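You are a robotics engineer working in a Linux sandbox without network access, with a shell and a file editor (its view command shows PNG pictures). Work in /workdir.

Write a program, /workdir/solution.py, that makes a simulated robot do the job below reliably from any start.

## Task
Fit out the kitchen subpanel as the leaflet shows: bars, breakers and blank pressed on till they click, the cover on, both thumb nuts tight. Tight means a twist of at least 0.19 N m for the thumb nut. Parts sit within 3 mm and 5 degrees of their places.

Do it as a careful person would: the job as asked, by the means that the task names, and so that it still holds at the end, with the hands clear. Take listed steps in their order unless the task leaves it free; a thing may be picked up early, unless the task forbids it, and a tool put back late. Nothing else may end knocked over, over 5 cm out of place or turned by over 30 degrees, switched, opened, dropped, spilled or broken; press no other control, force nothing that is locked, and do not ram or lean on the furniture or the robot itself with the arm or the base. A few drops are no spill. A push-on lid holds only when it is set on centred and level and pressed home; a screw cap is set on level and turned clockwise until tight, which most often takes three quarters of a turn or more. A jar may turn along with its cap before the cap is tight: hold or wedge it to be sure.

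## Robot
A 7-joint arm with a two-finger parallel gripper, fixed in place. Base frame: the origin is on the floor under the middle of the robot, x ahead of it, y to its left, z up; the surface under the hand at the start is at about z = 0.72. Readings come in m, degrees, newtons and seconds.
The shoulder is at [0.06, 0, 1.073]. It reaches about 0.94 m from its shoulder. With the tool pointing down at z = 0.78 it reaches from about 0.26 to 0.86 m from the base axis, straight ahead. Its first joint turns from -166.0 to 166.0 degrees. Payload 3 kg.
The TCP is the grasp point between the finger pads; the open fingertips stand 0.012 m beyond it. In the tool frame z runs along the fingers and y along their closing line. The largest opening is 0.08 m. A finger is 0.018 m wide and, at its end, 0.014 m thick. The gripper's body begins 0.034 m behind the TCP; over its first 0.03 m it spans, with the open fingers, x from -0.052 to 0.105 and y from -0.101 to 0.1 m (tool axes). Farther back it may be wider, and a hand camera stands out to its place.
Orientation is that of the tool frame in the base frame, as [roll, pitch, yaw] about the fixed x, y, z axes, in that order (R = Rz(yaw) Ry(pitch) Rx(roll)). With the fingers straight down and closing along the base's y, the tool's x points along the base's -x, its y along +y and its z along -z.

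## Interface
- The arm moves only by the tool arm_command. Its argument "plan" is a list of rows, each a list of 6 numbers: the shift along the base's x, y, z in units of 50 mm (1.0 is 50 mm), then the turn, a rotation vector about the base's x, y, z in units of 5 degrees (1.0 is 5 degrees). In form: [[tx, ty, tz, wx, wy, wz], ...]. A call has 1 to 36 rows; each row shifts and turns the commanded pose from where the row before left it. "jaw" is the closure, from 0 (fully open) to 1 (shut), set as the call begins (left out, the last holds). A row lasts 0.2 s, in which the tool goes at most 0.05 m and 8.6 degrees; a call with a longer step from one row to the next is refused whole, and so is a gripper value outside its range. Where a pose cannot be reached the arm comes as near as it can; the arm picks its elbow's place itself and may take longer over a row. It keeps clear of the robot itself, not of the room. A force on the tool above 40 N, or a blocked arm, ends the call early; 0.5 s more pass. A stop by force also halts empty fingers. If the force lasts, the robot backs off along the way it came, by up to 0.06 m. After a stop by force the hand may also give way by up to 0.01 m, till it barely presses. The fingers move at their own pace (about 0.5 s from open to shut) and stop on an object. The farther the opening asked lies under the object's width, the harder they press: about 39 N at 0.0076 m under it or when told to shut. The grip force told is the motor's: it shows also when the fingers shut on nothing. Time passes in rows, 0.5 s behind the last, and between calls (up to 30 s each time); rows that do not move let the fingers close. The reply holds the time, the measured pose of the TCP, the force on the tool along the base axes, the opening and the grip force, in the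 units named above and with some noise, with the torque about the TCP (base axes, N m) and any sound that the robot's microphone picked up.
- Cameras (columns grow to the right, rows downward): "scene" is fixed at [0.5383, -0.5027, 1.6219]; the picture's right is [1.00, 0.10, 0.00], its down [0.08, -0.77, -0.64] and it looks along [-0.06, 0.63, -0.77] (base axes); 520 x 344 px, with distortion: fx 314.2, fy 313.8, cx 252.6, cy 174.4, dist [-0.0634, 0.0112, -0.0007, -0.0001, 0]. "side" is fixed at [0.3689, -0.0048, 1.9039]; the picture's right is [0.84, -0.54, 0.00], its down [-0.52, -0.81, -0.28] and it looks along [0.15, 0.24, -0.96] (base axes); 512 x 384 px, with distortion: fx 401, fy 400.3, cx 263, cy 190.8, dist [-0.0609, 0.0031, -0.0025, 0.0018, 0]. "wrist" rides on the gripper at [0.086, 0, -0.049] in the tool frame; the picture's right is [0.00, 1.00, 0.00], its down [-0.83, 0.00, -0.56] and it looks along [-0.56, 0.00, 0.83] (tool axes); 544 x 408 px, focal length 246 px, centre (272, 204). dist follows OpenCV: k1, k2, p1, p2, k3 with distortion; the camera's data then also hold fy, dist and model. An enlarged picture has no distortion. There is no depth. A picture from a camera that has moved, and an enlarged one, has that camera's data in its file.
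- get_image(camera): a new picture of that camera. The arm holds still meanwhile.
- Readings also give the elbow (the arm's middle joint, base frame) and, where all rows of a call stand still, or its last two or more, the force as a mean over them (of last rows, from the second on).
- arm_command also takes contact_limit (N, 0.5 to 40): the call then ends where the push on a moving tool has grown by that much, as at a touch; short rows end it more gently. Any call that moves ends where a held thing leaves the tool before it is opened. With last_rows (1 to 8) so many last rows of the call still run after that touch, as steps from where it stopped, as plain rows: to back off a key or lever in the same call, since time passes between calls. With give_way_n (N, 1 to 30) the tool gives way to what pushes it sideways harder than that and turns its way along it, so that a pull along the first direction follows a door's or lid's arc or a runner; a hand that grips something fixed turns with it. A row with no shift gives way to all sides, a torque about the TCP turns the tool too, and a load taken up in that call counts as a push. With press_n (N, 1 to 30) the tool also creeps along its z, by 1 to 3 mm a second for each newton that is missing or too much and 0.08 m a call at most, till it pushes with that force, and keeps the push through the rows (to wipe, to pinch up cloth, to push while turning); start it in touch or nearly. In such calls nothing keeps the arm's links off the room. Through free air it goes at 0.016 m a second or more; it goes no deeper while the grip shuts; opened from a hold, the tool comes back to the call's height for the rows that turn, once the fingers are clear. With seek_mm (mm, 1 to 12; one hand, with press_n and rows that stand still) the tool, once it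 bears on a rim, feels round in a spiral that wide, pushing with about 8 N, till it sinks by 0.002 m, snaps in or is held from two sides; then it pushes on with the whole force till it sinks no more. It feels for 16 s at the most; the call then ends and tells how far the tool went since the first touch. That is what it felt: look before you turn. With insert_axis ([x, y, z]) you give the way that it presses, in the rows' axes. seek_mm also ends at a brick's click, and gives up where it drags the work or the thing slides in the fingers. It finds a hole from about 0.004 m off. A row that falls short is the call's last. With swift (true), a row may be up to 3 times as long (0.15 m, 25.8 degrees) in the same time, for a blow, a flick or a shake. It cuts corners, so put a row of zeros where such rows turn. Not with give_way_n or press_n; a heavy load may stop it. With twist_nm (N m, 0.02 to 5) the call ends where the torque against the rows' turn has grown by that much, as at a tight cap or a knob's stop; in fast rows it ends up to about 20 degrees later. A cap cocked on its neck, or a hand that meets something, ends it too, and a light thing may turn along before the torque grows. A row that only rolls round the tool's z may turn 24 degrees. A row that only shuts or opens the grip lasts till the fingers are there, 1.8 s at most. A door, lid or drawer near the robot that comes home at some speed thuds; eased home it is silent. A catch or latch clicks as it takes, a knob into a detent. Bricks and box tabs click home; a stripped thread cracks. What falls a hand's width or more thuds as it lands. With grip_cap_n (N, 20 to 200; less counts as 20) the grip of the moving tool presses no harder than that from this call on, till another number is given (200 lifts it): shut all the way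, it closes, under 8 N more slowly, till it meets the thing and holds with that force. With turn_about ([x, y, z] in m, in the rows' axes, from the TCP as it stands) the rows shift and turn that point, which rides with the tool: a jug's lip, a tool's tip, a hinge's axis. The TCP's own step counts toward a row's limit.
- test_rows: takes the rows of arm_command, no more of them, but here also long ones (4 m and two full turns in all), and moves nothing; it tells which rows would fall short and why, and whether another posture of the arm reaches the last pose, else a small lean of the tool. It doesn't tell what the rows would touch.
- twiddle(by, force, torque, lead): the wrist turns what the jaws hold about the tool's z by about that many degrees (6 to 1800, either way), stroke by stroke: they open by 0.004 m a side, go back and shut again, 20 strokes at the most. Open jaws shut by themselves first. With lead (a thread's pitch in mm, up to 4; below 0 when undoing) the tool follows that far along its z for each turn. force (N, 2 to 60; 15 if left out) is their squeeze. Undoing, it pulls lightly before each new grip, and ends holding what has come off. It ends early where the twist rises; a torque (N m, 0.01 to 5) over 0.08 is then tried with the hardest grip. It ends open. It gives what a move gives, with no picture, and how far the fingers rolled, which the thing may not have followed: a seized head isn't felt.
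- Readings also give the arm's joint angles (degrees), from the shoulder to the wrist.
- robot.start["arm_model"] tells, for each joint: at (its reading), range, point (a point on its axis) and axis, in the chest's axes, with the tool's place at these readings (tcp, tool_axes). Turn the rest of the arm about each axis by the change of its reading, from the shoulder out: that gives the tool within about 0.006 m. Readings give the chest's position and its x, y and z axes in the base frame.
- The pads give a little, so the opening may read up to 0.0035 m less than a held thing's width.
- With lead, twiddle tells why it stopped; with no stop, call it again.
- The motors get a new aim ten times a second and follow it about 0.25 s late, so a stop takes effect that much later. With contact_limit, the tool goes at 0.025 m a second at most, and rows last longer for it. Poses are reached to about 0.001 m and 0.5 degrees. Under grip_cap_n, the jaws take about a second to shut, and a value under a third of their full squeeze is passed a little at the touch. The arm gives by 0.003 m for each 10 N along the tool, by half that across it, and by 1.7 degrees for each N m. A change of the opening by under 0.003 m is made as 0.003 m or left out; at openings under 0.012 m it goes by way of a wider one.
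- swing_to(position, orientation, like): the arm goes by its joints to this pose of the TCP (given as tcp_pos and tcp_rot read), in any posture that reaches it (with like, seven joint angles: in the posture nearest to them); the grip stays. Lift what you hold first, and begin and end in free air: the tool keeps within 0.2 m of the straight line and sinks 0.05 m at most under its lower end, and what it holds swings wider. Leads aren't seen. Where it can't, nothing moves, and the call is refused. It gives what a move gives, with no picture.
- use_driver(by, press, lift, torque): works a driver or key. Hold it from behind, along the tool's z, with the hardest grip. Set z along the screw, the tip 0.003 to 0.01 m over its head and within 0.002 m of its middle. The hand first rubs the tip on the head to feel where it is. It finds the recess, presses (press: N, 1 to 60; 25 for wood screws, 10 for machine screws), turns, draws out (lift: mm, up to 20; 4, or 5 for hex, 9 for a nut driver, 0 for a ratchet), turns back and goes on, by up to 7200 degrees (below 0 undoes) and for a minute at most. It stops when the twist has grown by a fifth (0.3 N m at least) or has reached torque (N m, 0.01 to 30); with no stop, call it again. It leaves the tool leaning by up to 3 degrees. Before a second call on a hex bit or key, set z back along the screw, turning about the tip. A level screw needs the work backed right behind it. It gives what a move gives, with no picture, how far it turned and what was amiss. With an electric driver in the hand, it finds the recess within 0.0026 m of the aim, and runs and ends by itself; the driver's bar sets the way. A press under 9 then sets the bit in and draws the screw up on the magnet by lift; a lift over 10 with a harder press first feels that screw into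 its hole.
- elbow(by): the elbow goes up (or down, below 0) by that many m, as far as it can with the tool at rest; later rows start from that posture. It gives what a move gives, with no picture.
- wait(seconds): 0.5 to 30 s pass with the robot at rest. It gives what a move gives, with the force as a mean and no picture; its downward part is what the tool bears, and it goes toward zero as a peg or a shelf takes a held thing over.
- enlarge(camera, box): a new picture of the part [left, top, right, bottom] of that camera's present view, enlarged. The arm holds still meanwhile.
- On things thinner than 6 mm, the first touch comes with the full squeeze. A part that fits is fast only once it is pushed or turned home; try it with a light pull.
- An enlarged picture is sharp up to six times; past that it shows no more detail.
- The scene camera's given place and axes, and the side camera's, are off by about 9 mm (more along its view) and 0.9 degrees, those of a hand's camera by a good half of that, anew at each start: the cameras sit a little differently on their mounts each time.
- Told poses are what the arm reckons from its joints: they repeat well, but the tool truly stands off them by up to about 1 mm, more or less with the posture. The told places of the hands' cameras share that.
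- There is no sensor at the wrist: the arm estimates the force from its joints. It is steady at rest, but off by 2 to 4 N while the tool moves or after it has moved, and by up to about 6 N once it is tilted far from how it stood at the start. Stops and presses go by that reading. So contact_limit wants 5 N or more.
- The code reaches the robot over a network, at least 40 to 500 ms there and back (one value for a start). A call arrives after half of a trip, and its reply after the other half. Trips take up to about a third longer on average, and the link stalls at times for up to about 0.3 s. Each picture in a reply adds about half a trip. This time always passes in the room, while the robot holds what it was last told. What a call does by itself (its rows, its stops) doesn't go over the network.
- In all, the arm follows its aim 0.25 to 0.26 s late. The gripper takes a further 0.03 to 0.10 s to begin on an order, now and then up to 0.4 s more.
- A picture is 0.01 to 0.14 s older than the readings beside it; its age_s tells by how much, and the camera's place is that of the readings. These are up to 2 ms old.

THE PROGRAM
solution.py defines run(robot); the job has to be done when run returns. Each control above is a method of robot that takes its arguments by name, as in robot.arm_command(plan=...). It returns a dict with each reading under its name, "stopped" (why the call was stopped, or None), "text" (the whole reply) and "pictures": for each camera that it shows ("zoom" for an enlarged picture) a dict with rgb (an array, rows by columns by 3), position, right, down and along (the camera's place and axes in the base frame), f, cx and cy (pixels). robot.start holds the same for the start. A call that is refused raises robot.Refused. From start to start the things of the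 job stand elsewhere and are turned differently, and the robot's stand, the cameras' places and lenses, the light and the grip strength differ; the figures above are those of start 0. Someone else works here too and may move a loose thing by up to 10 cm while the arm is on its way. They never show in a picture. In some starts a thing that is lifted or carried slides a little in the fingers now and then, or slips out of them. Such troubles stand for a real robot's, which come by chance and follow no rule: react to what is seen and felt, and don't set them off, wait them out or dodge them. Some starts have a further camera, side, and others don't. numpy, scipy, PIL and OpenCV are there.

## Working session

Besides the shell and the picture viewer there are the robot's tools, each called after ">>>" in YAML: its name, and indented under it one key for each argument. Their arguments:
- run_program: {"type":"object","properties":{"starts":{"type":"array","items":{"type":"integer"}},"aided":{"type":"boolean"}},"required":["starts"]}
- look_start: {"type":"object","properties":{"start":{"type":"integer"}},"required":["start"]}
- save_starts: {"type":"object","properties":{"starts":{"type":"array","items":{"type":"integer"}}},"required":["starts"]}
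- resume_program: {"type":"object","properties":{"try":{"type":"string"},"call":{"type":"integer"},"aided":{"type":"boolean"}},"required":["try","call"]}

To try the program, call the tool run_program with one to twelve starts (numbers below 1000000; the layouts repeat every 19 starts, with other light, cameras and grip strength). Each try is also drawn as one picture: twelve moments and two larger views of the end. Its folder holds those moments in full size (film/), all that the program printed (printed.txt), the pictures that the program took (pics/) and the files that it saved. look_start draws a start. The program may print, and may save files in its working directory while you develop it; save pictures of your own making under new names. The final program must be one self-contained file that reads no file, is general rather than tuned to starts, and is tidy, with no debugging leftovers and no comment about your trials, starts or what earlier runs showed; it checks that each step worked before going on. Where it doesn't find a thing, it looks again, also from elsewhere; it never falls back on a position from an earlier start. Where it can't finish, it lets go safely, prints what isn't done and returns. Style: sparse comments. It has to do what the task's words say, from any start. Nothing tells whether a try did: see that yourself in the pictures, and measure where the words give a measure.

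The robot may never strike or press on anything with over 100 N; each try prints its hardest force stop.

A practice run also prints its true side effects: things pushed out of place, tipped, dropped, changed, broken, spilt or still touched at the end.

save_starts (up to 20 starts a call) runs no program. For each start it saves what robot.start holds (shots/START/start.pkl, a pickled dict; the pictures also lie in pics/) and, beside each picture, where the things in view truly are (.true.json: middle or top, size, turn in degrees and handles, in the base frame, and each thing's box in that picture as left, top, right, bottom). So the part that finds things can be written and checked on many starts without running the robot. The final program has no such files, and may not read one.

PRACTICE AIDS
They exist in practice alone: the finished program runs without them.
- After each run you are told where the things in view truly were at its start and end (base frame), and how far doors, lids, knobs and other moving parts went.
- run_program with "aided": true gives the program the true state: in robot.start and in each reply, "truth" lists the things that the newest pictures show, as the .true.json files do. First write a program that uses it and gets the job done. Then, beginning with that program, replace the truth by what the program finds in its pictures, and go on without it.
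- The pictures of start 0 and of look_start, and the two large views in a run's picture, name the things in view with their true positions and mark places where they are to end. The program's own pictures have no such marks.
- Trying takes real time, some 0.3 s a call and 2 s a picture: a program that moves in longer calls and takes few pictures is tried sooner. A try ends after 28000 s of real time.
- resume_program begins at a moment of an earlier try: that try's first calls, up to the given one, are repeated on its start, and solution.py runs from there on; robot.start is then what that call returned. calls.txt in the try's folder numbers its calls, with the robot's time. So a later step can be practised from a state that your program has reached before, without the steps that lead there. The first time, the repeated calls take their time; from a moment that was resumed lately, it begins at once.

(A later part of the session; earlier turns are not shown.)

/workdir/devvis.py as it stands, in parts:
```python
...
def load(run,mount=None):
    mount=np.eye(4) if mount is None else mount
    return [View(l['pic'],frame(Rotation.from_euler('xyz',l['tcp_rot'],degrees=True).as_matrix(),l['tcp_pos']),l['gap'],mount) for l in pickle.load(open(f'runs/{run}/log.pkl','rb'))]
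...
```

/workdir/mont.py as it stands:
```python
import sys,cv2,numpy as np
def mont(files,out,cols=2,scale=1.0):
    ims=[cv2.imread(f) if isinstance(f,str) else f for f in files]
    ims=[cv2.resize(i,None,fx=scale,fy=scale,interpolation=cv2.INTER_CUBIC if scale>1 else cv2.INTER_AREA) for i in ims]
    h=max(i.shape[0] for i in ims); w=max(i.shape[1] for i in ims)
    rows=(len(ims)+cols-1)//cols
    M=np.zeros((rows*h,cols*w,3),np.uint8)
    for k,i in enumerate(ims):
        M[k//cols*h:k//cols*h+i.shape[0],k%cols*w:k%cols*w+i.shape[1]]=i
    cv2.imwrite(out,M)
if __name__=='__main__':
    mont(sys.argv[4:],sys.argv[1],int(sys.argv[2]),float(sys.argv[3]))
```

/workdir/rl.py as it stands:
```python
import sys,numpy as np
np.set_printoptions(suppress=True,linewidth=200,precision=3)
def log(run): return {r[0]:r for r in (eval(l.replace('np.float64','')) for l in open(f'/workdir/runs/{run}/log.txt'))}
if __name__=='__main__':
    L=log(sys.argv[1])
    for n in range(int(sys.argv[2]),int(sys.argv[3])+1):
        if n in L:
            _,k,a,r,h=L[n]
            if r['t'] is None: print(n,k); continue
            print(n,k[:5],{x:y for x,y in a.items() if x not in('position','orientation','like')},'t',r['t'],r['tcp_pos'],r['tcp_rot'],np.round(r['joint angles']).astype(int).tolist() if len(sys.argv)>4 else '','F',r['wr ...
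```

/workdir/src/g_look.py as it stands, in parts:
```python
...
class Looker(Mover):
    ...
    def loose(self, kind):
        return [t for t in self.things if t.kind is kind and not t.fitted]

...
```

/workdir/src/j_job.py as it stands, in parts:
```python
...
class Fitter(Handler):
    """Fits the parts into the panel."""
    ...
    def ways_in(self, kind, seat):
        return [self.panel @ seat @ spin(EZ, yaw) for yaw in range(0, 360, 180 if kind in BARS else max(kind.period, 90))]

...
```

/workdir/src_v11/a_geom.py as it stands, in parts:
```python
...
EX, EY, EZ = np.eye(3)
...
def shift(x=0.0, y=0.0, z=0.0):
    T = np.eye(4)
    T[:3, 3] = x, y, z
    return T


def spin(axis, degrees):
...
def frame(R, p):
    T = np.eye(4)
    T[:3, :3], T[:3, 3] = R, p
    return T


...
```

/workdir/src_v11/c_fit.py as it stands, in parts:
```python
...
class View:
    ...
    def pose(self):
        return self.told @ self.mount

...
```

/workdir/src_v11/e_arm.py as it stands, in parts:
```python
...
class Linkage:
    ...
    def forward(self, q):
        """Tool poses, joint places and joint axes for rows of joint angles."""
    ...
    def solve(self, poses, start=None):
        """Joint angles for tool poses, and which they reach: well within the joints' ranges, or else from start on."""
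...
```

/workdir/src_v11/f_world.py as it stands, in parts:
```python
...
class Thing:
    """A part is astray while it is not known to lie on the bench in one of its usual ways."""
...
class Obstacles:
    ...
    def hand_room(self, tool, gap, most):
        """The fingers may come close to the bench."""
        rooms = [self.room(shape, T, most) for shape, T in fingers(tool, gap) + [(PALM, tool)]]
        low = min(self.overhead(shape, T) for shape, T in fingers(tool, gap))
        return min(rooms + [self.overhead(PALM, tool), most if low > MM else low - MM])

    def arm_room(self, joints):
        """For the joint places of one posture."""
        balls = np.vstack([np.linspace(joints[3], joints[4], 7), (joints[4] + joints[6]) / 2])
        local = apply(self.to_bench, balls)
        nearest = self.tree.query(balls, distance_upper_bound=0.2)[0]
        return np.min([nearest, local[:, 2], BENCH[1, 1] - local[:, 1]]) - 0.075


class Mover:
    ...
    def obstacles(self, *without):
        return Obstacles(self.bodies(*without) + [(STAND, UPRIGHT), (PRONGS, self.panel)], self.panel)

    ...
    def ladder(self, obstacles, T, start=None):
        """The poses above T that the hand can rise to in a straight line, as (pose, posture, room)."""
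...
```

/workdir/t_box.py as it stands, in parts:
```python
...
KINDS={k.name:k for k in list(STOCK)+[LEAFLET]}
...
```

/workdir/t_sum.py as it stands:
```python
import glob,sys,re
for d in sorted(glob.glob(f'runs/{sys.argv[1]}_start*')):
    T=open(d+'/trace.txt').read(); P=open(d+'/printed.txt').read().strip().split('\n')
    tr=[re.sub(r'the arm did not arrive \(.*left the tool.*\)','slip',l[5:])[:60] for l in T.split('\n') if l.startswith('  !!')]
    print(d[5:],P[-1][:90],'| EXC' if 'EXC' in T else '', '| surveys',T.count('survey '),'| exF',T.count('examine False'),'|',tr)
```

>>> resume_program:
  try: "051_start4007"
  call: 462

```text
start 4007: the program ran to its end; ended at 732 s after 0 calls; force stops 0; side effects: none; picture: runs/057_start4007/film.png
truly, at the start (base frame, m): subpanel cover middle [0.494, -0.428, 0.737], turned 78.0 degrees; neutral bar middle [0.404, 0.213, 0.728], turned 62.0 degrees; ground bar middle [0.539, 0.44, 0.728], turned 108.0 degrees; double breaker middle [0.845, 0.147, 0.745], turned 5.0 degrees; red breaker middle [0.393, 0.347, 0.732], turned -40.0 degrees; blue breaker middle [0.716, 0.141, 0.732], turned 169.0 degrees; yellow breaker middle [0.383, 0.461, 0.732], turned -100.0 degrees; yellow breaker middle [0.638, 0.159, 0.732], turned -102.0 degrees; red breaker middle [0.636, 0.327, 0.732], turned 147.0 degrees; blue breaker middle [0.36, 0.061, 0.732], turned 3.0 degrees; thumb nut middle [0.368, -0.109, 0.728], turned 64.0 degrees; thumb nut middle [0.335, 0.166, 0.728], turned -101.0 degrees; filler blank middle [0.526, 0.178, 0.732], turned -134.0 degrees
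truly, at the end (base frame, m): subpanel cover middle [0.494, -0.428, 0.737], turned 78.0 degrees; neutral bar middle [0.592, -0.05, 0.746], turned 90.0 degrees; ground bar middle [0.448, -0.05, 0.746], turned 90.0 degrees; double breaker middle [0.52, 0.04, 0.776], turned -90.0 degrees; red breaker middle [0.52, -0.127, 0.776], turned -90.0 degrees; blue breaker middle [0.52, -0.024, 0.776], turned -90.0 degrees; yellow breaker middle [0.52, -0.102, 0.776], turned -90.0 degrees; yellow breaker middle [0.52, -0.076, 0.776], turned -90.0 degrees; red breaker middle [0.52, 0.002, 0.776], turned -90.0 degrees; blue breaker middle [0.36, 0.061, 0.732], turned 76.0 degrees; thumb nut middle [0.368, -0.109, 0.728], turned 64.0 degrees; thumb nut middle [0.335, 0.166, 0.728], turned -101.0 degrees; filler blank middle [0.526, 0.178, 0.732], turned -134.0 degrees
t: 731.9
tcp_pos: [0.3195, 0.0702, 0.8408]
tcp_rot: [171.0, -9.1, 139.8]
wrist_force: [-0.7, -0.9, -0.8]
wrist_torque: [0.02, 0.16, -0.15]
finger_gap: 0.0586
grip_force: 0.1
joint angles: [-36.2, -22.0, 61.9, 173.7, 70.8, 33.4, -0.5]
elbow: [0.036, 0.1069, 1.381]
joints allow a turn about the tool's z of: [120.0, -200.0]
chest position: [0.0001, -0.0, 1.073]
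chest axes: [[1.0, 0.0, 0.0], [0.0, 1.0, 0.0], [0.0, 0.0, 1.0]]
```

```bash
cd /workdir && cat off.py; echo ------; cat replay.py; echo -----; cat x_lib.py x_trace.py x_all.py x_exa.py; echo ----; cat t_box2.py | head -50; sed -n 1,112p src/b_models.py
```

```text
exec(open('/workdir/showu.py').read().split("if __name__")[0])
import os
class Still:
    class Refused(Exception): pass
    def __init__(s,n): s.start=pickle.load(open(f'/workdir/shots/{n}/start.pkl','rb'))
def offline(run,near=None):
    """Fitter with panel, mount and wood rebuilt from the pictures of an untraced run; get(call, gap)."""
    s=int(run.split('start')[1]); j=Fitter(Still(s)); P=callpics(run); ns=sorted(P)
    def get(n,gap=0.08):
        v=View(picture(P[n]),None,gap,j.arm.mount); v.tool=v.told@inv(j.arm.camera)
        if j.wood is not None: v.maps=tone_maps(v.rgb,j.wood)
        return v
    far=[get(n) for n in ns[:7]]
    j.wood=bench_colour(np.vstack([v.rgb[::3,::3].reshape(-1,3) for v in far]),60)
    far=[get(n) for n in ns[:7]]
    for _,j.panel in seek(far,PANEL,[],0.72,2):
        if apply(inv(j.panel),j.linkage.shoulder)[1]>0: j.panel=j.panel@shift(y=0.04)@spin(EZ,180)
        j.things=[Thing(LEAFLET,find_leaflet(far,j.panel))]
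        near=[get(n) for n in ns[7:15]]
        if j.measure_panel(near):
            j.measure_wood(far); j.empty_panel=near; break
    return j,get,ns
------
exec(open('/workdir/devvis.py').read())
import rl
def picture(f):
    d=json.load(open(f[:-3]+'json')); d['rgb']=cv2.imread(f)[:,:,::-1].copy(); return d
def pics(run): return sorted((f for f in glob.glob(f'/workdir/runs/{run}/pics/*.png') if 'scene' not in f and 'side' not in f and '/000_' not in f),key=lambda f:int(f.split('/')[-1].split('_')[0]))
class Replay:
    class Refused(Exception): pass
    def __init__(s,run,start):
        s.start=pickle.load(open(f'/workdir/shots/{start}/start.pkl','rb')); s.L=rl.log(run); s.P=pics(run); s.n=0; s.k=0
    def __getattr__(s,name):
        def f(**a):
            s.n+=1; _,k,_,r,h=s.L[s.n]; assert k==name,(s.n,k,name)
            if k in('get_image','enlarge'): s.k+=1; return {'pictures':{'wrist' if k=='get_image' else 'zoom':picture(s.P[s.k-1])}}
            return dict(r,text='\n'.join(h))
        return f
def views_by_call(run,mount,wood):
    L=rl.log(run); P=iter(pics(run)); out={}; last=None
    for n in sorted(L):
        _,k,_,r,h=L[n]
        if k in('get_image','enlarge'): out[n]=(next(P),last)
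        else: last=r
    def get(n):
        f,r=out[n]; v=View(picture(f),frame(Rotation.from_euler('xyz',r['tcp_rot'],degrees=True).as_matrix(),r['tcp_pos']),r['finger_gap'],mount); v.maps=tone_maps(v.rgb,wood); return v
    return get,sorted(out)
-----

import pickle,time
np.set_printoptions(suppress=True,linewidth=160,precision=4)
def tw(T): return (untwist(T)*[1e3,1e3,1e3,57.3,57.3,57.3]).round(1)
def dump(name,views,**k):
    pickle.dump(dict(views=[dict(rgb=v.rgb.astype(np.uint8),f=v.f,middle=v.middle,told=v.told,tool=v.tool,gap=v.gap) for v in views],**k),open(name+'.pkl','wb'))
KINDS={k.name:k for k in list(STOCK)+[LEAFLET]}
def restore(j,s):
    L=pickle.load(open(f'/workdir/lay/{s}.pkl','rb')); j.panel=L['panel']; j.arm.mount[:]=L['mount']; j.wood=L['wood']
    j.things=[Thing(KINDS[n],T) for n,T in L['things']]
def pick(j,name,i=0): return [t for t in j.things if t.kind.name.startswith(name)][i]
def note(*a):
    with open('trace.txt','a') as o: print(*a,file=o)
def trace(cls,name,fmt):
    f=getattr(cls,name)
    def g(self,*a,**k):
        try: r=f(self,*a,**k)
        except Trouble as e:
            note(f'  {name}: TROUBLE {e} n{getattr(self,"arm",self).robot.n}'); raise
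        o=fmt(self,r,*a)
        if o: note(f'  {name}',o,f'n{getattr(self,"arm",self).robot.n}')
        return r
    setattr(cls,name,g)
def where(j,t): return f"{t.kind.name[:3]} {(apply(inv(j.panel),t.centre)[:2]*1e3).round()} rest{t.rest}"
class Counting:
    def __init__(s,r,n=0): s._r=r; s.n=n; s.start=r.start; s.Refused=r.Refused
    def __getattr__(s,k):
        f=getattr(s._r,k)
        def g(**a):
            s.n+=1; r=f(**a)
            with open('log.txt','a') as o: o.write(repr((s.n,k,{x:(len(y) if x=='plan' else np.round(y,3).tolist() if isinstance(y,list) else y) for x,y in a.items()},{x:r.get(x) for x in ('t','tcp_pos','tcp_rot','joint angles','wrist_force','wrist_torque','finger_gap','stopped')},[l for l in r.get('text','').split('\n') if l.startswith('heard') or 'short' in l]))+'\n')
            return r
        return g
def save(j,tag):
    r=j.arm.robot
    pickle.dump(dict(n=r.n,start=r.start,aim=j.arm.aim,panel=j.panel,mount=j.arm.mount,wood=j.wood,things=[(t.kind.name,t.pose,t.fitted) for t in j.things],
        held=j.things.index(j.held) if j.held else None,in_hand=j.in_hand,width=getattr(j,'width',0),local=getattr(j,'local',None)),open(f'ck_{tag}.pkl','wb')); note('checkpoint',tag,r.n)
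def resume(robot,path):
    L=pickle.load(open('/workdir/runs/'+path+'.pkl','rb')); r=Counting(robot,L['n']); r.start=L['start']; j=Fitter(r)
    j.arm.command([[0.0]*6]); j.arm.aim=L['aim']; j.panel=L['panel']; j.arm.mount[:]=L['mount']; j.wood=L['wood']; j.things=[]
    for n,T,f in L['things']: j.things.append(Thing(KINDS[n],T)); j.things[-1].fitted=f
    j.held=None if L['held'] is None else j.things[L['held']]; j.in_hand=L['in_hand']; j.width=L['width']; j.local=L['local']; j.current=None; j.agreement=0
    return j
def extra(a): return [l[:110] for l in a.reply['text'].split('\n') if not l.startswith(('mean','t:','tcp_','wrist_','finger_','grip_','joint','elbow','chest'))]
LAST={}
_fit=fit
def fit(views,shape,*a,**k):
    r=_fit(views,shape,*a,**k)
    if shape is PANEL.shape or shape is CROWN: LAST['panel']=r[1]
    else: LAST['part']=max(LAST.get('part',0),r[1])
    return r
_lah=Handler.look_at_hand
def lah(j,*a):
    LAST['part']=0; v=_lah(j,*a); j.agreement=LAST['part']; return v
Handler.look_at_hand=lah
trace(Looker,'inspect',lambda j,r,t:f'{r} {where(j,t)}')
trace(Looker,'forget',lambda j,r,t:f'{where(j,t)}')
trace(Handler,'take',lambda j,r,t,g:f'tilt {np.degrees(np.arccos(np.clip(-j.arm.tool[2,2],-1,1))):.0f} w {g.width*1e3:.1f} gap {j.arm.gap*1e3:.1f} grip {j.arm.reply["grip_force"]} F {j.arm.force[2]}')
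trace(Handler,'set_down',lambda j,r,s:f'tilt {np.degrees(np.arccos(np.clip(-j.arm.tool[2,2],-1,1))):.0f} ag {getattr(j,"agreement",0):.2f} inhand {tw(j.in_hand@j.grip.pose)}')
trace(Handler,'roll',lambda j,r,t,g:'done')
trace(Fitter,'sight',lambda j,r,s:f'hand {j.agreement:.2f} {tw(j.in_hand@j.grip.pose)} panel {LAST['panel']:.2f} {tw(inv(j.panel)@j.local)[[0,1,5]]}')
trace(Fitter,'lower_to',lambda j,r,seat,*a:f'touch {j.height_over(seat)*1e3:.1f}')
trace(Arm,'press',lambda a,r,n:f'{n} z {a.tool[2,3]*1e3:.1f} F {a.force[2]} snaps {a.snaps} pops {a.pops}')
trace(Fitter,'nut_height',lambda j,r,h:f'{r*1e3:.1f}')
trace(Fitter,'stroke',lambda j,r,*a:f'{(r[0]*100).round().astype(int)} {(r[1]*1e4-240).round().astype(int)}')
trace(Mover,'route',lambda j,r,g:(len(r[1])>1 or r[3]<CLEAR) and f'via {len(r[1])} margin {r[3]*1e3:.0f}')
trace(Mover,'edge_along',lambda j,r,*a:f'stop {r}')

import traceback
_persist=Fitter.persist
def persist(j,action,*a,**k):
    def act(*b):
        try: return action(*b)
        except Trouble as e: note('  !!',e,f'n{j.arm.robot.n}'); raise
        except Exception: note('EXC',traceback.format_exc()); raise
    return _persist(j,act,*a,**k)
Fitter.persist=persist

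_run=run
_gb=Fitter.get_bearings
def gb(j):
    _gb(j); note('stock',[where(j,t) for t in j.things],'lacking',[k.name for k in j.lacking()]); save(j,'0'); j.count=0
Fitter.get_bearings=gb
_co=Fitter.carry_out
def co(j,kind,seat):
    note(kind.name); _co(j,kind,seat); j.count+=1; save(j,str(j.count))
Fitter.carry_out=co
def run(robot):
    import resource
    _run(Counting(robot)); note('cpu',round(time.process_time()),'MB',resource.getrusage(0).ru_maxrss//1024)
import traceback
def overlay(views,kind,T,name):
    ims=[]
    for v in views:
        im=v.rgb[:,:,::-1].copy()
        if T is not None:
            e=Edges(v,kind.shape,T,[])
            for p in v.project(apply(T,kind.shape.points[e.index])): cv2.circle(im,tuple((p*8).astype(int)),6,(255,255,0),-1,cv2.LINE_AA,3)
        ims.append(cv2.resize(im,(400,300),interpolation=cv2.INTER_AREA))
    cv2.imwrite(name,np.hstack(ims))
_ex=Looker.examine
def ex(j,t):
    got=[]; v0=j.view
    j.view=lambda *a:(got.append(v0(*a)),got[-1])[1]
    place=apply(t.pose,hub(t.kind)); others=[(x.kind.name,x.pose,x.fitted) for x in j.things if x is not t]; t0=time.process_time()
    try: r=_ex(j,t)
    finally: del j.view
    n=j.arm.robot.n
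    pickle.dump(dict(kind=t.kind.name,place=place,things=others,panel=j.panel,mount=j.arm.mount,wood=j.wood,calls=n,pose=t.pose if r else None),open(f'ex_{n}.pkl','wb'))
    overlay(got,t.kind,t.pose if r else None,f'ex_{n}.png')
    note(f'  examine {r} {where(j,t)} z {(t.centre[2]-j.ground)*1e3:.0f} up {t.pose[2,:3].round(2)} astray {t.astray} cpu {time.process_time()-t0:.0f} n{n}')
    return r
Looker.examine=ex
trace(Handler,'shove',lambda j,r,t,g:f'{g.push}')
trace(Handler,'way_back',lambda j,r,t,*g:f'rank {r[1].rank} cost {r[1].cost:.0f} w {r[1].width*1e3:.0f}' if r else 'NONE')
trace(Looker,'survey',lambda j,r,*a:f'{len(r)} views')
trace(Handler,'pull_free',lambda j,r:f'F {j.arm.force[2]} pops {j.arm.pops}')
trace(Fitter,'press_again',lambda j,r,k,p:f'{k.name} {r}')
----
exec(open('/workdir/t_box.py').read().split("if __name__")[0])
for a in sys.argv[1:]:
    run,n=a.split(':'); j,t=exworld(run,n); seats=j.ways_in(*[s for s in STEPS if s[0] is t.kind][0]); print(a,t.kind.name,(apply(inv(j.panel),t.centre)*1e3).round(),(inv(j.panel)@t.pose)[:3,:3].round(2).tolist())
    for way in (j.next_move,j.awkward_move,j.way_to_clear,j.way_to_push):
        t0=time.process_time(); m=way(t,seats)
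        print('  ',way.__name__,m and (m[1].rank,round(m[1].cost),'w',round(m[1].width*1e3),'tcp',((inv(j.panel)@t.pose@m[1].pose)[:3,3]*1e3).round(),'z',(inv(j.panel)@t.pose@m[1].pose)[:3,2].round(2),m[1].push,'gap',round(m[1].gap*1e3)),round(time.process_time()-t0,1))
        if m: break


# ---------------------------------------------------------------- the things, in mm

PITCH, FLOOR, BED, RIM, LEDGE, SHEET, STUD, PINS = 25.8, 13.5, 18.5, 66.0, 68.0, 2.0, 138.0, 72.0
BENCH = np.array([[-0.65, -0.22], [0.65, 0.51]])
UPRIGHT = np.eye(4)
STUDS = [Solid(np.vstack([circle(x, 0, z, r) for z, r in ((64, 2.9), (77.2, 2.9), (79.8, 2.1))])) for x in (-STUD, STUD)]
SLOTS = np.arange(-4, 5) * PITCH
STAB_ROW = Shape([box(104, (13.5, 26.5), (BED, 28))])
PRONGS = Shape([box((x - 0.6, x + 0.6), (13.5, 26.5), (BED, 30), None, False) for x in SLOTS]
               + [prism(x, y, (FLOOR, 20.3), 3, sides=8) for x in (-40, 40) for y in (-PINS, PINS)])


class Kind:
    """A sort of part: its shape, the tone to seek it by, the ways it mostly lies and those it may fall into."""

    def __init__(self, name, shape, tone, rests, odd=(), period=360, blur=6.0, bulk=None):
        self.name, self.shape, self.tone, self.period, self.blur = name, shape, tone, period, blur * MM
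        self.bulk = Shape(bulk, step=5) if bulk else shape
        self.rests, self.odd_rests = ([self.grounded(R) for R in group] for group in (rests, odd))

    def lowest(self, T):
        return apply(T, self.shape.corners)[:, 2].min()

    def grounded(self, T, ground=0.0):
        return raised(T, ground - self.lowest(T))


def breaker(name, tone, half):
    nose = taper([(half, 22, 44), (half, 22, 58.5), (half - 1.4, 20.6, 60)], tone)
    toggle = box(half - 7.9, (-7.6, -1.4), (59, 68.4), DARK)
    screws = [circle(x, -30.3, 46.3, 3.2) for x in ([0] if half < 20 else [-PITCH / 2, PITCH / 2])]
    shape = Shape([box(half - 0.1, 37.8, (0.1, 45.4), DARK), nose, toggle], screws, step=1.5, patch=7)
    return Kind(name, shape, tone, [UPRIGHT, spin(EY, 90), spin(EY, -90)], [spin(EX, 90), spin(EX, -90)])


def bar(name, base, metal, tone):
    marks = [circle(x, 0, 0, 3.6)[::-1] for x in (-40, 40)]
    for x in np.arange(-4, 5) * 11:
        hole = circle(x, 14, 5.8, 1.9, 8)[:, [0, 2, 1]]
        marks += [hole[::-1], hole * [1, -1, 1], circle(x, 0, 22, 3.2, 8)]
    shape = Shape([box(54.8, 7.75, (0, 9), base), box(51.7, 5.8, (8, 20.7), metal)], marks, step=1.5, patch=7)
    return Kind(name, shape, tone, [UPRIGHT, spin(EX, 99.6)], [spin(EX, -99.6)], blur=4)


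def cover():
    sheet = [box(155, y, (0, SHEET), GREY, False) for y in ((-110, -23.8), (23.8, 110))]
    sheet += [box(x, 23.8, (0, SHEET), GREY, False) for x in ((-155, -117.3), (117.3, 155))]
    labels = [box(60, (y - 10, y + 10), (1, SHEET + 0.2), YELLOW) for y in (-88, 88)]
    handles = [box(40.8, (y - 4.5, y + 4.5), (23, 35), DARK) for y in (-50, 50)]
    posts = [prism(x, y, (1, 24), 4, outlined=False, sides=6) for x in (-34, 34) for y in (-50, 50)]
    marks = [rectangle(154.8, 109.7, SHEET), rectangle(117.4, 23.6, SHEET)]
    marks += [circle(x, 0, SHEET, 4) for x in (-STUD, STUD)]
    return Kind('cover', Shape(sheet + labels + handles + posts, marks, step=3, patch=16), YELLOW, [UPRIGHT], period=180)


def thumb_nut():
    solids = [prism(0, 0, (4.2, 16), 13.2, BRASS), prism(0, 0, (0, 4.5), 8.1, BRASS)]
    shape = Shape(solids, [circle(0, 0, 16, 3.1), circle(0, 0, 0, 4.4)[::-1]], step=1.2, patch=5)
    return Kind('thumb nut', shape, BRASS, [UPRIGHT], [spin(EX, 90), spin(EX, 180)], period=30)


def blank():
    solids = [box(11.6, 22.7, (0, 4), DARK), box(12, 27.6, (3.3, 6.1), DARK), box(4.6, 16.6, (5.5, 22.6), DARK)]
    odd = [spin(EY, 114), spin(EY, -114), spin(EY, 180)]
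    return Kind('blank', Shape(solids, step=1.2, patch=6), DARK, [UPRIGHT], odd, period=180)


def panel():
    walls = [box(155, y, (FLOOR, RIM), DULL, False) for y in ((-110, -106), (106, 110))]
    walls += [box(x, 110, (FLOOR, RIM), DULL, False) for x in ((-155, -151), (151, 155))]
    floor = [box(167, 122, (0, 9), None, False), box(155, 110, (9, FLOOR), DULL, False)]
    bed = [box(121.2, 43.7, (FLOOR, BED), DARK, False), box(116.3, (13.6, 26.4), (BED - 1, BED + 0.8), COPPER, False)]
    rails = [box(121.2, y, (FLOOR, 22.5), None, False) for y in ((-43.7, -39.5), (39.5, 43.7))]
    labels = [box((x - 7.1, x + 7.1), (-58.1, -43.9), (FLOOR - 1, FLOOR + 0.25), WHITE, False) for x in SLOTS]
    posts = [prism(x, 0, (FLOOR, RIM - 1), 7) for x in (-STUD, STUD)]
    marks = [rectangle(154.9, 109.9, RIM), rectangle(151, 106, RIM), rectangle(116.3, (13.6, 26.4), BED + 0.8)]
    marks += [rectangle((x - 7.1, x + 7.1), (-58.1, -43.9), FLOOR + 0.25) for x in SLOTS]
    solids = walls + floor + bed + rails + labels + posts + STUDS + PRONGS.solids
    bulk = walls + floor + bed + rails + [box((x - 7, x + 7), 7, (0, 80)) for x in (-STUD, STUD)]
    return Kind('panel', Shape(solids, marks, step=3, patch=22), COPPER, [UPRIGHT], blur=45, bulk=bulk)


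def leaflet():
    face = [(x, y, z) for x in (-210, 210) for y, z in ((0, 0), (143, 265), (147, 263), (5, 0))]
    prop = [(x, y, z) for x in (-205, 205) for y, z in ((6, 0), (100, 172), (185, 0))]
    shape = Shape([Solid(face, WHITE), Solid(prop, None, False)], step=8, patch=40)
    return Kind('leaflet', shape, WHITE, [UPRIGHT], blur=60)


PANEL, LEAFLET, COVER = panel(), leaflet(), cover()
GROUND_BAR, NEUTRAL_BAR = bar('ground bar', GREEN, COPPER, GREEN), bar('neutral bar', GREY, DULL, GREY)
DOUBLE = breaker('double breaker', GREEN, 25.3)
RED_BREAKER, BLUE_BREAKER, YELLOW_BREAKER = (
    breaker(name + ' breaker', tone, 12.4) for name, tone in (('red', RED), ('blue', BLUE), ('yellow', YELLOW)))
NUT, BLANK = thumb_nut(), blank()
BARS, BREAKERS = (GROUND_BAR, NEUTRAL_BAR), (DOUBLE, RED_BREAKER, BLUE_BREAKER, YELLOW_BREAKER)
STOCK = {COVER: 1, DOUBLE: 1, RED_BREAKER: 2, BLUE_BREAKER: 2, YELLOW_BREAKER: 2, GROUND_BAR: 1, NUT: 2,
         NEUTRAL_BAR: 1, BLANK: 1}

COVERED = Shape([box(155, y, (-60, SHEET)) for y in ((-110, -24), (24, 110))]
                + [box(x, 110, (-60, SHEET)) for x in ((-155, -14), (14, 155))], step=50)
STAND = Shape([box((-50, 195), 185, (690, 760)), prism(60, 0, (750, 1150), 105, sides=8)], step=50)
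FINGER = Shape([box(9.5, (0, 14.5), (-8, 12)), taper([(10, (4, 16), -8), (11, (8, 27), -24), (11, (0, 27), -40)])])
PALM = Shape([taper([(23, 102, -34), (33, 104, -50), (33, 104, -100)]), box((-54, -25), 17, (-80, -36)),
              Solid([(x, y, z) for x, z in ((97, -41), (113, -65), (92, -81), (25, -85), (25, -55)) for y in (-15, 15)]),
              prism(0, 0, (-170, -100), 48, sides=8), box(35, (0, 96), (-150, -100))], step=50)


def fingers(tool, gap):
    return [(FINGER, tool @ spin(EZ, a) @ shift(y=gap / 2)) for a in (0, 180)]
```

```bash
cd /workdir && sed -n 1,150p src/a_geom.py; python3 t_sum.py 052
```

```text
"""Fits out the kitchen subpanel: bars, breakers, cover, thumb nuts and blank, found with the wrist camera."""

import collections
import contextlib
import functools
import itertools

import cv2
import numpy as np
from scipy.spatial import ConvexHull, cKDTree
from scipy.spatial.transform import Rotation

MM = 1e-3
EX, EY, EZ = np.eye(3)
WOOD, DARK, RED, BLUE, GREEN, YELLOW, COPPER, BRASS, WHITE, GREY, DULL = range(11)


# ---------------------------------------------------------------- poses

def unit(v):
    return v / np.linalg.norm(v, axis=-1, keepdims=True)


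def shift(x=0.0, y=0.0, z=0.0):
    T = np.eye(4)
    T[:3, 3] = x, y, z
    return T


def spin(axis, degrees):
    x, y, z = axis
    K = np.array([[0, -z, y], [z, 0, -x], [-y, x, 0]])
    a = np.radians(degrees)
    T = np.eye(4)
    T[:3, :3] += np.sin(a) * K + (1 - np.cos(a)) * K @ K
    return T


def frame(R, p):
    T = np.eye(4)
    T[:3, :3], T[:3, 3] = R, p
    return T


def inv(T):
    return frame(T[:3, :3].T, -T[:3, :3].T @ T[:3, 3])


def apply(T, points):
    return np.asarray(points) @ T[:3, :3].T + T[:3, 3]


def twist(v):
    return frame(Rotation.from_rotvec(v[3:]).as_matrix(), v[:3])


def untwist(T):
    return np.r_[T[:3, 3], Rotation.from_matrix(T[:3, :3]).as_rotvec()]


def apart(A, B):
    """Distance (m) and angle (degrees) between two poses."""
    d = untwist(inv(A) @ B)
    return np.linalg.norm(d[:3]), np.degrees(np.linalg.norm(d[3:]))


def heading(v):
    return np.degrees(np.arctan2(v[1], v[0]))


def wrap(degrees, period=360):
    return (degrees + period / 2) % period - period / 2


def raised(T, dz):
    return shift(z=dz) @ T


def backed(tool, distance):
    """The hand drawn back as steeply as it can go without its pads scraping."""
    return shift(*distance * unit(EZ - tool[2, 1] * tool[:3, 1])) @ tool


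DOWN = spin(EY, 180)


# ---------------------------------------------------------------- shapes

class Solid:
    """A convex body; its corners are given in mm."""

    def __init__(self, corners, tone=None, outlined=True):
        self.corners = np.array(corners, float) * MM
        self.tone, self.outlined = tone, outlined
        planes = ConvexHull(self.corners).equations
        self.planes = planes[np.sort(np.unique(planes.round(5) + 0.0, axis=0, return_index=True)[1])]
        self.touch = abs(self.corners @ self.planes[:, :3].T + self.planes[:, 3]) < 1e-6
        self.lo, self.hi = self.corners.min(0), self.corners.max(0)

    def edges(self):
        for i, j in itertools.combinations(range(len(self.corners)), 2):
            faces = np.flatnonzero(self.touch[i] & self.touch[j])
            if len(faces) == 2:
                yield self.corners[i], self.corners[j], *self.planes[faces, :3]

    def surface(self, spacing):
        """Points spread over the faces, with their normals."""
        for plane, on in zip(self.planes, self.touch.T):
            face, n = self.corners[on], plane[:3]
            u = unit(np.cross(n, np.eye(3)[np.argmin(abs(n))]))
            axes = np.array([u, np.cross(n, u)])
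            flat = face @ axes.T
            grids = []
            for lo, hi in zip(flat.min(0), flat.max(0)):
                count = max(1, round((hi - lo) / spacing))
                grids.append(lo + (np.arange(count) + 0.5) * (hi - lo) / count)
            if np.ptp(flat, axis=0).min() > 2.5 * MM:
                points = np.array(list(itertools.product(*grids))) @ axes - plane[3] * n
                for p in points[self.depth(points) < 1e-6]:
                    yield p, n

    def depth(self, points):
        """Roughly the distance from the body; negative inside."""
        return (points @ self.planes[:, :3].T + self.planes[:, 3]).max(-1)

    def hides(self, points, eye, grow):
        height = points @ self.planes[:, :3].T + self.planes[:, 3] - grow
        rate = (eye - points) @ self.planes[:, :3].T
        t = -height / np.where(abs(rate) < 1e-12, 1e-12, rate)
        entry = np.where(rate < 0, t, 0).max(-1).clip(0)
        leave = np.where(rate >= 0, t, 1).min(-1).clip(None, 1)
        return entry < leave

    def range_along(self, eye, rays, grow):
        """How far rays from eye go before they meet the body."""
        rate = rays @ self.planes[:, :3].T
        t = (grow - eye @ self.planes[:, :3].T - self.planes[:, 3]) / np.where(abs(rate) < 1e-12, 1e-12, rate)
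        entry, leave = np.where(rate < 0, t, 0).max(-1), np.where(rate >= 0, t, np.inf).min(-1)
        return np.where(entry < leave, entry, np.inf)

    def may_show(self, tone):
        """Anything can be printed on white, and yellow may pass for brass."""
        return (self.tone in (tone, WHITE) or (self.tone, tone) == (YELLOW, BRASS)
                or (self.tone in (DULL, None) and tone in (DARK, GREY)))


def span(v):
    return (-v, v) if np.isscalar(v) else v


052_start4007 The subpanel is fitted out.  | surveys 1 | exF 0 | ['the ground bar is not where it was n66', 'the double breaker slipped out n191', 'slip n372', 'there is no free way n529']
052_start4009 The subpanel is fitted out.  | surveys 1 | exF 0 | ['the hand met something n148']
```

```bash
cd /workdir && cp -r src src_v12; cat devvis.py | head -20; sed -n 1,25p t_box.py; grep -n -B6 -A6 "no free way" runs/052_start4007/trace.txt | cut -c1-170 | head -50; python3 rl.py 052_start4007 524 534 q | cut -c1-260;  grep -n -B5 -A4 "no free way" runs/050_start3038/trace.txt | cut -c1-170 | head -40; python3 rl.py 050_start3038 485 493 q | cut -c1-260
```

```text
for f in sorted(__import__('glob').glob('/workdir/'+__import__('os').environ.get('SRC','src')+'/[a-y]_*.py')): exec(compile(open(f).read(),f,'exec'))
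import pickle,glob,json,time
from mont import mont
def load(run,mount=None):
    mount=np.eye(4) if mount is None else mount
    return [View(l['pic'],frame(Rotation.from_euler('xyz',l['tcp_rot'],degrees=True).as_matrix(),l['tcp_pos']),l['gap'],mount) for l in pickle.load(open(f'runs/{run}/log.pkl','rb'))]
def startview(s):
    d=pickle.load(open(f'shots/{s}/start.pkl','rb')); return View(d['pictures']['wrist'],frame(Rotation.from_euler('xyz',d['tcp_rot'],degrees=True).as_matrix(),d['tcp_pos']),0.08,np.eye(4))
PAL=np.array([[90,70,40],[0,0,0],[255,0,0],[0,80,255],[0,220,0],[255,255,0],[255,120,0],[255,0,255],[255,255,255],[140,140,140]],np.uint8)
def tonepic(v):
    m=v.maps[...,:10]/255*[.8,1,1,1,1,1.02,1,1,1.05,.9]; o=PAL[m.argmax(2)]; o[m.max(2)<0.4]=(0,160,160); return o[:,:,::-1].copy()
def draw(v,items,s=2):
    im=cv2.resize(v.rgb.astype(np.uint8)[:,:,::-1],None,fx=s,fy=s,interpolation=cv2.INTER_CUBIC)
    for sh,T in items:
        e=Edges(v,sh,T,[])
        if len(e.index)<3: continue
        for p in v.project(apply(T,sh.points[e.index])): cv2.circle(im,tuple(((p+0.5)*s*8-4).astype(int)),5,(255,255,0),-1,cv2.LINE_AA,3)
    return im
def tw(T): return (untwist(T)*[1e3,1e3,1e3,57.3,57.3,57.3]).round(2)
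np.set_printoptions(suppress=True,linewidth=160,precision=4)
exec(open('/workdir/replay.py').read())
import sys
KINDS={k.name:k for k in list(STOCK)+[LEAFLET]}
def exworld(run,n):
    D=pickle.load(open(f'runs/{run}/ex_{n}.pkl','rb')); j=Fitter(Fake(int(run.split('start')[1]))); j.panel=D['panel']; j.arm.mount[:]=D['mount']
    for name,T,f in D['things']: j.things.append(Thing(KINDS[name],T)); j.things[-1].fitted=f
    t=Thing(KINDS[D['kind']],D['pose'],True); j.things.append(t); return j,t
if __name__=='__main__':
    for n in (117,139,249):
        j,t=exworld('035_start17',n); print(tw(inv(j.panel)@t.pose))
        G=j.any_grips_on(t); ob=j.obstacles(t); print(len(G),'grips')
        R=[(ob.hand_room(t.pose@g.pose,g.gap,.012)*1e3,ob.hand_room(t.pose@g.pose,g.width+.005,.012)*1e3,g.width*1e3,g.cost,((inv(j.panel)@t.pose@g.pose)[2,3])*1e3,np.degrees(np.arccos(-(t.pose@g.pose)[2,2]))) for g in G]
        print(np.array(sorted(R,reverse=True)[:6]).round(1))
        steep=[g for g in G if (t.pose@g.pose)[2,2]<-.85]; S=[rolled(g,a) for g in steep for a in (-7,7,-13,13,-20,20)]
        R=[(ob.hand_room(t.pose@g.pose,g.gap,.012)*1e3,ob.hand_room(t.pose@g.pose,g.width+.005,.012)*1e3,g.width*1e3,g.cost,((inv(j.panel)@t.pose@g.pose)[2,3])*1e3,np.degrees(np.arccos(-(t.pose@g.pose)[2,2]))) for g in S]
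        print(len(steep)); print(np.array(sorted(R,reverse=True)[:6]).round(1))
126-blue breaker
127-  inspect True blu [-112. -159.] rest2 n518
128-  inspect True blu [-112. -159.] rest2 n521
129-  route via 1 margin 4 n522
130-  edge_along stop None n524
131-  take tilt 13 w 45.4 gap 47.3 grip 30.0 F -2.0 n529
132:  route: TROUBLE there is no free way n529
133:  route: TROUBLE there is no free way n529
134:  set_down: TROUBLE there is no free way n529
135:  !! there is no free way n529
136-  edge_along stop None n534
137-  set_down tilt 13 ag 0.53 inhand [ 1.8  0.3  0.9 -0.2 -1.   0.3] n539
138-  inspect True blu [-402.   45.] rest2 n542
139-  take tilt 20 w 44.0 gap 44.1 grip 29.8 F -1.0 n549
140-  set_down tilt 70 ag 0.89 inhand [ 0.5  0.   0.8  0.3  0.1 -0.1] n556
141-  inspect True blu [-427.  -31.] rest0 n559
524 arm_c {'plan': 4, 'contact_limit': 15} t 857.4 [0.3197, 0.0697, 0.7964] [171.0, -9.3, 139.7] [15, 3, 9, 170, 75, 12, -10] F [-0.6, -0.1, -0.3] Mz -0.07 gap 0.0586  
525 get_image
526 arm_c {'plan': 1} t 858.6 [0.3202, 0.07, 0.7916] [171.0, -9.3, 139.7] [15, 4, 9, 169, 78, 12, -12] F [-0.5, 0.2, 0.0] Mz -0.14 gap 0.0586  
527 arm_c {'plan': 2, 'contact_limit': 9} t 861.2 [0.3246, 0.0758, 0.7421] [171.0, -9.3, 139.8] [15, 19, 9, 159, 102, 10, -38] F [-0.3, 0.7, 0.8] Mz -0.15 gap 0.0586  
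528 arm_c {'plan': 3, 'jaw': 1.0} t 862.7 [0.3242, 0.0757, 0.7422] [171.0, -8.9, 139.7] [15, 19, 9, 159, 104, 9, -39] F [-0.3, 0.1, 1.7] Mz -0.15 gap 0.0473  
529 arm_c {'plan': 4} t 864.1 [0.3249, 0.0762, 0.7979] [171.0, -8.9, 139.7] [15, 3, 10, 170, 74, 12, -8] F [-0.7, -0.2, -2.0] Mz -0.25 gap 0.0473  
530 arm_c {'plan': 5} t 866.3 [0.3239, 0.076, 0.8898] [171.1, -9.1, 139.6] [-33, -42, 58, 174, 66, 53, 6] F [0.3, 1.0, -1.2] Mz -0.16 gap 0.0473  
531 arm_c {'plan': 4} t 867.4 [0.3331, 0.0785, 0.9244] [171.0, -9.1, 139.7] [-32, -48, 52, 172, 60, 60, 10] F [-0.9, 0.8, -1.2] Mz -0.13 gap 0.0473  ["out of reach, approached as far as the arm can: row 2 (row 2: the arm would meet the robot's body; short by 0
532 arm_c {'plan': 8, 'contact_limit': 15} t 873.0 [0.3261, 0.1081, 0.851] [168.8, -10.1, 151.8] [-40, -28, 70, 170, 73, 43, -8] F [-1.0, -0.3, -1.6] Mz -0.21 gap 0.0473  
533 swing {} t 875.0 [0.4406, 0.2981, 0.9372] [152.7, 0.2, -143.2] [-6, 4, 37, 137, 34, 48, -31] F [-0.2, -0.1, -1.4] Mz -0.22 gap 0.0464  
534 swing {} t 877.0 [0.5749, 0.3158, 0.8177] [171.0, -9.4, -90.0] [33, 36, -1, 104, -3, 53, -55] F [-0.6, -0.4, -0.7] Mz -0.09 gap 0.0464  
117-  inspect True blu [-111. -160.] rest2 n478
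118-  inspect True blu [-111. -160.] rest2 n481
119-  route via 1 margin 4 n482
120-  edge_along stop None n484
121-  take tilt 12 w 45.4 gap 47.3 grip 37.1 F -5.0 n489
122:  route: TROUBLE there is no free way n489
123:  route: TROUBLE there is no free way n489
124:  set_down: TROUBLE there is no free way n489
125:  !! there is no free way n489
126-  edge_along stop None n494
127-  set_down tilt 23 ag 0.53 inhand [  0.7   0.4   7.2  -0.4 -12.4   0.5] n499
128-  inspect True blu [-377.   21.] rest2 n502
129-  take tilt 20 w 44.0 gap 44.1 grip 37.0 F -4.1 n509
485 get_image
486 arm_c {'plan': 1} t 826.3 [0.3205, 0.0698, 0.792] [171.1, -9.3, 139.5] [16, 4, 7, 169, 78, 12, -12] F [-0.1, 0.8, -0.6] Mz 0.09 gap 0.0588  
487 arm_c {'plan': 2, 'contact_limit': 9} t 829.1 [0.3251, 0.0751, 0.743] [171.3, -8.7, 139.5] [22, 19, 2, 159, 103, 11, -37] F [0.8, -0.7, -1.3] Mz 0.13 gap 0.0588  
488 arm_c {'plan': 3, 'jaw': 1.0} t 830.6 [0.3251, 0.0752, 0.7426] [171.3, -8.6, 139.5] [22, 19, 2, 159, 103, 11, -37] F [0.4, -0.4, -1.7] Mz 0.1 gap 0.0473  
489 arm_c {'plan': 4} t 832.1 [0.3247, 0.0757, 0.7981] [171.3, -8.8, 139.5] [22, 3, 2, 170, 74, 12, -7] F [0.1, -0.4, -5.0] Mz 0.08 gap 0.0473  
490 arm_c {'plan': 5} t 834.4 [0.3245, 0.0751, 0.8901] [171.1, -9.1, 139.4] [-33, -41, 57, 174, 66, 52, 6] F [-1.5, 0.7, -3.5] Mz 0.01 gap 0.047  
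491 arm_c {'plan': 4} t 835.6 [0.3333, 0.0775, 0.9237] [171.1, -9.1, 139.5] [-32, -47, 52, 172, 59, 59, 10] F [1.2, -0.4, -1.9] Mz 0.16 gap 0.047  ["out of reach, approached as far as the arm can: row 2 (row 2: the arm would meet the robot's body; short by 0.0
492 arm_c {'plan': 9, 'contact_limit': 15} t 841.5 [0.3264, 0.1098, 0.8502] [168.5, -10.0, 153.6] [-41, -29, 71, 170, 73, 44, -10] F [-2.5, -0.8, -3.0] Mz -0.03 gap 0.0462  
493 swing {} t 843.6 [0.4266, 0.2794, 0.9282] [154.6, 0.0, -142.9] [-10, 1, 40, 141, 35, 47, -32] F [-1.8, 2.4, -2.0] Mz 0.16 gap 0.0462  
```

```bash
cd /workdir && grep -n "class Fake" -A8 *.py | head -14; ls shots | tr '\n' ' '; cat > t_near.py <<'E'
exec(open('/workdir/t_box.py').read().split("if __name__")[0])
def ckworld(path):
    L=pickle.load(open('/workdir/runs/'+path+'.pkl','rb'))
    class R:
        class Refused(Exception): pass
        start=L['start']
    j=Fitter(R); j.panel=L['panel']; j.arm.mount[:]=L['mount']; j.wood=L['wood']
    for n,T,f in L['things']: j.things.append(Thing(KINDS[n],T)); j.things[-1].fitted=f
    return j
def put(j,pos,rot,q,gap):
    j.arm.tool=j.arm.aim=frame(Rotation.from_euler('xyz',rot,degrees=True).as_matrix(),pos); j.arm.q=np.array(q,float); j.arm.gap=gap
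if __name__=='__main__':
    j=ckworld('052_start4007/ck_8'); print(j.linkage.limits, j.linkage.easy)
    put(j,[0.3195, 0.0702, 0.8408],[171.0, -9.1, 139.8],[-36.2, -22.0, 61.9, 173.7, 70.8, 33.4, -0.5],0.0586)
    ob=j.obstacles(); T=j.arm.aim
    print('fk',tw(inv(T)@j.linkage.forward(j.arm.q)[0][0]))
    print('hand',ob.hand_room(T,0.0586,0.03),'arm',ob.arm_room(j.linkage.forward(j.arm.q)[1][0]))
    print([(r[0][:3,3].round(3),r[1].round(),round(r[2]*1e3,1)) for r in j.ladder(ob,T,j.arm.q)])
    t=j.loose(BLUE_BREAKER)[0]; seats=j.ways_in(*STEPS[8])
    for way in (j.next_move,j.awkward_move,j.way_to_clear,j.way_to_push):
        t0=time.process_time(); m=way(t,seats)
        print('  ',way.__name__,m and (m[1].rank,round(m[1].cost),'w',round(m[1].width*1e3),'tcp',((t.pose@m[1].pose)[:3,3]*1e3).round(),'z',(t.pose@m[1].pose)[:3,2].round(2),m[1].push,'gap',round(m[1].gap*1e3), j.linkage.solve(t.pose@m[1].pose)[0].round()),round(time.process_time()-t0,1))
E
python3 t_near.py
```

```text
devvis.py:29:class Fake:
devvis.py-30-    class Refused(Exception): pass
devvis.py-31-    def __init__(s,n):
devvis.py-32-        s.start=pickle.load(open(f'/workdir/shots/{n%19}/start.pkl','rb')); s.L=Linkage(s.start); s.q=np.array(s.start['joint angles']); s.T=s.L.forward(s.q)[0][0]; s.gap=0.08; s.n=0
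devvis.py-33-    def reply(s):
devvis.py-34-        s.n+=1
devvis.py-35-        return {'stopped':None,'text':'','t':0,'tcp_pos':s.T[:3,3].tolist(),'tcp_rot':Rotation.from_matrix(s.T[:3,:3]).as_euler('xyz',degrees=True).tolist(),'joint angles':s.q.tolist(),'finger_gap':s.gap,'wrist_force':[0,0,0],'wrist_torque':[0,0,0],'grip_force':0}
devvis.py-36-    def swing_to(s,position,orientation,like):
devvis.py-37-        s.T=frame(Rotation.from_euler('xyz',orientation,degrees=True).as_matrix(),position); s.q=np.array(like); return s.reply()
0 1 10 11 12 13 14 15 16 17 18 2 2001 2004 2005 2006 2008 2009 2012 3 3010 4 5 6 7 8 9 [[-162.5  162.5]
 [ -97.5   97.5]
 [-162.5  162.5]
 [   7.5  172.5]
 [-162.5  162.5]
 [ -31.5  177.5]
 [-207.5  117.5]] [[-155.5  155.5]
 [ -90.5   90.5]
 [ -52.5   52.5]
 [  36.   170.5]
 [-102.5  102.5]
 [ -29.   175. ]
 [-203.5  113.5]]
fk [ 0.01  0.15 -0.16 -0.01  0.03  0.  ]
hand 0.03 arm -0.020966066670158476
[(array([0.32 , 0.07 , 0.841]), array([-36., -22.,  62., 172.,  71.,  34.,  -1.]), np.float64(-15.7))]
   next_move None 0.1
   awkward_move (None, 38, 'w', 45, 'tcp', array([325.,  76., 742.]), 'z', array([-0.02,  0.22, -0.98]), None, 'gap', 58, array([[ 31.,  19.,  -6., 160., 102.,  14., -36.]])) 2.8
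   way_to_clear None 0.4
   way_to_push None 0.3
```

```bash
cd /workdir && cat > t_far.py <<'E'
exec(open('/workdir/t_near.py').read().split("if __name__")[0])
def tell(j,t,seats):
    for way in (j.next_move,j.awkward_move,j.way_to_clear,j.way_to_push):
        t0=time.process_time(); m=way(t,seats)
        print('  ',way.__name__,m and (m[0].kind.name,m[1].rank,round(m[1].cost),'w',round(m[1].width*1e3),'tcp',((m[0].pose@m[1].pose)[:3,3]*1e3).round(),'z',(m[0].pose@m[1].pose)[:3,2].round(2),'y',(m[0].pose@m[1].pose)[:3,1].round(2),m[1].push,'gap',round(m[1].gap*1e3), j.linkage.solve(m[0].pose@m[1].pose)[0].round()),round(time.process_time()-t0,1))
if __name__=='__main__':
    j=ckworld('052_start4009/ck_2'); t=j.loose(DOUBLE)[0]; seats=j.ways_in(*STEPS[2]); P=t.pose.copy(); c=t.centre; print(c,t.rest,P[:3,:3].round(2))
    for xy,a in (((0.62,0.712),1),((0.628,0.736),-12)):
        d=np.array(xy)-[0.545,0.647]
        t.pose=shift(*d)@shift(*c)@spin(EZ,a)@shift(*-c)@P; print(t.centre)
        tell(j,t,seats)
E
python3 t_far.py; sed -n 150,231p src/a_geom.py
```

```text
def box(x, y, z, tone=None, outlined=True):
    return Solid(list(itertools.product(span(x), span(y), span(z))), tone, outlined)


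def taper(levels, tone=None, outlined=True):
    """A body through rectangles (x, y, z) stacked along z."""
    return Solid([(a, b, z) for x, y, z in levels for a in span(x) for b in span(y)], tone, outlined)


def circle(x, y, z, radius, sides=12):
    a = np.arange(sides) * 2 * np.pi / sides
    return np.c_[x + radius * np.cos(a), y + radius * np.sin(a), np.full(sides, z)]


def prism(x, y, z, radius, tone=None, outlined=True, sides=12):
    return Solid(np.vstack([circle(x, y, h, radius, sides) for h in z]), tone, outlined)


def rectangle(x, y, z):
    (x0, x1), (y0, y1) = span(x), span(y)
    return np.array([[x0, y0, z], [x1, y0, z], [x1, y1, z], [x0, y1, z]])


class Shape:
    """Solids and flat outlines (mm, anticlockwise seen from outside), sampled for fitting to pictures."""

    def __init__(self, solids, marks=(), step=2.0, patch=8.0):
        self.solids = solids
        lines = [e for s in solids if s.outlined for e in s.edges()]
        for mark in marks:
            mark = np.array(mark, float) * MM
            n = unit(np.cross(mark[1] - mark[0], mark[2] - mark[1]))
            lines += [(a, b, n, -n) for a, b in zip(mark, np.roll(mark, -1, 0))]
        rows = [np.zeros((0, 12))]
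        for a, b, n1, n2 in lines:
            count = max(1, round(np.linalg.norm(b - a) / (step * MM)))
            t = (np.arange(count)[:, None] + 0.5) / count
            rows.append(np.c_[a + t * (b - a), np.tile(np.r_[unit(b - a), n1, n2], (count, 1))])
        self.points, self.tangents, self.left, self.right = np.hsplit(np.vstack(rows), 4)
        self.is_mark = (self.left * self.right).sum(1) < -0.999
        spots = [(p, n, s.tone) for s in solids if s.tone is not None for p, n in s.surface(patch * MM)]
        self.spots, self.normals, self.tones = (np.array([s[i] for s in spots]) for i in range(3))
        self.corners = np.vstack([s.corners for s in solids])
        self.lo, self.hi = self.corners.min(0), self.corners.max(0)
        self.centre = (self.lo + self.hi) / 2
        self.radius = np.linalg.norm(self.hi - self.lo) / 2

    def cloud(self):
        """Points all over the shape, for keeping clear of it."""
        points = [p for s in self.solids for p, _ in s.surface(12 * MM)]
        for a, b, *_ in (e for s in self.solids for e in s.edges()):
            points += list(np.linspace(a, b, int(np.linalg.norm(b - a) / (6 * MM)) + 2))
        return np.unique(np.round(points, 4), axis=0)

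    @functools.cache
    def toned(self, tone):
        return Shape([s for s in self.solids if s.may_show(tone)], step=50, patch=50)

    def distance(self, points, most):
        """Roughly how near the points come, up to most."""
        points = points[((points > self.lo - most) & (points < self.hi + most)).all(1)]
        return min(most, self.depth(points).min()) if len(points) else most

    def hides(self, points, eye, grow=-0.2 * MM):
        hidden = np.zeros(len(points), bool)
        for solid in self.solids:
            hidden |= solid.hides(points, eye, grow)
        return hidden

    def depth(self, points):
        return np.min([s.depth(points) for s in self.solids], 0)

    def outline(self, eye):
        """Which edge points can be seen from eye."""
        ray = unit(eye - self.points)
        a, b = (ray * self.left).sum(1), (ray * self.right).sum(1)
        sharp = (self.left * self.right).sum(1) < 0.3
        shown = np.where(self.is_mark, a > 0.15, (a * b < 0) | (sharp & (np.minimum(a, b) > 0.15)))
        index = np.flatnonzero(shown)
        return index[~self.hides(self.points[index], eye)]Traceback (most recent call last):
  File "/workdir/t_far.py", line 1, in <module>
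    exec(open('/workdir/t_near.py').read().split("if __name__")[0])
    ~~~~^^^^^^^^^^^^^^^^^^^^^^^^^^^^^^^^^^^^^^^^^^^^^^^^^^^^^^^^^^^
  File "<string>", line 1
    exec(open('/workdir/t_box.py').read().split("
                                                ^
SyntaxError: unterminated string literal (detected at line 1)
```

```bash
cd /workdir && sed -i '1s/.*/exec(open("\/workdir\/t_near.py").read().rsplit("if __name__",1)[0])/' t_far.py && python3 t_far.py
```

```text
[0.546 0.647 0.745] 2 [[-0.   -0.99  0.16]
 [-0.01 -0.16 -0.99]
 [ 1.   -0.   -0.01]]
[0.621 0.712 0.745]
   next_move None 0.2
   awkward_move ('double breaker', np.int64(2), 175, 'w', 45, 'tcp', array([575., 715., 774.]), 'z', array([ 0.41,  0.41, -0.82]), 'y', array([-0.33,  0.9 ,  0.29]), None, 'gap', 60, array([[ 55.,  82.,  -2.,  41., -10.,  22.,  48.]])) 9.6
   way_to_clear None 0.2
   way_to_push None 1.4
[0.629 0.736 0.745]
   next_move None 0.1
   awkward_move None 2.5
   way_to_clear None 0.2
   way_to_push None 1.4
```

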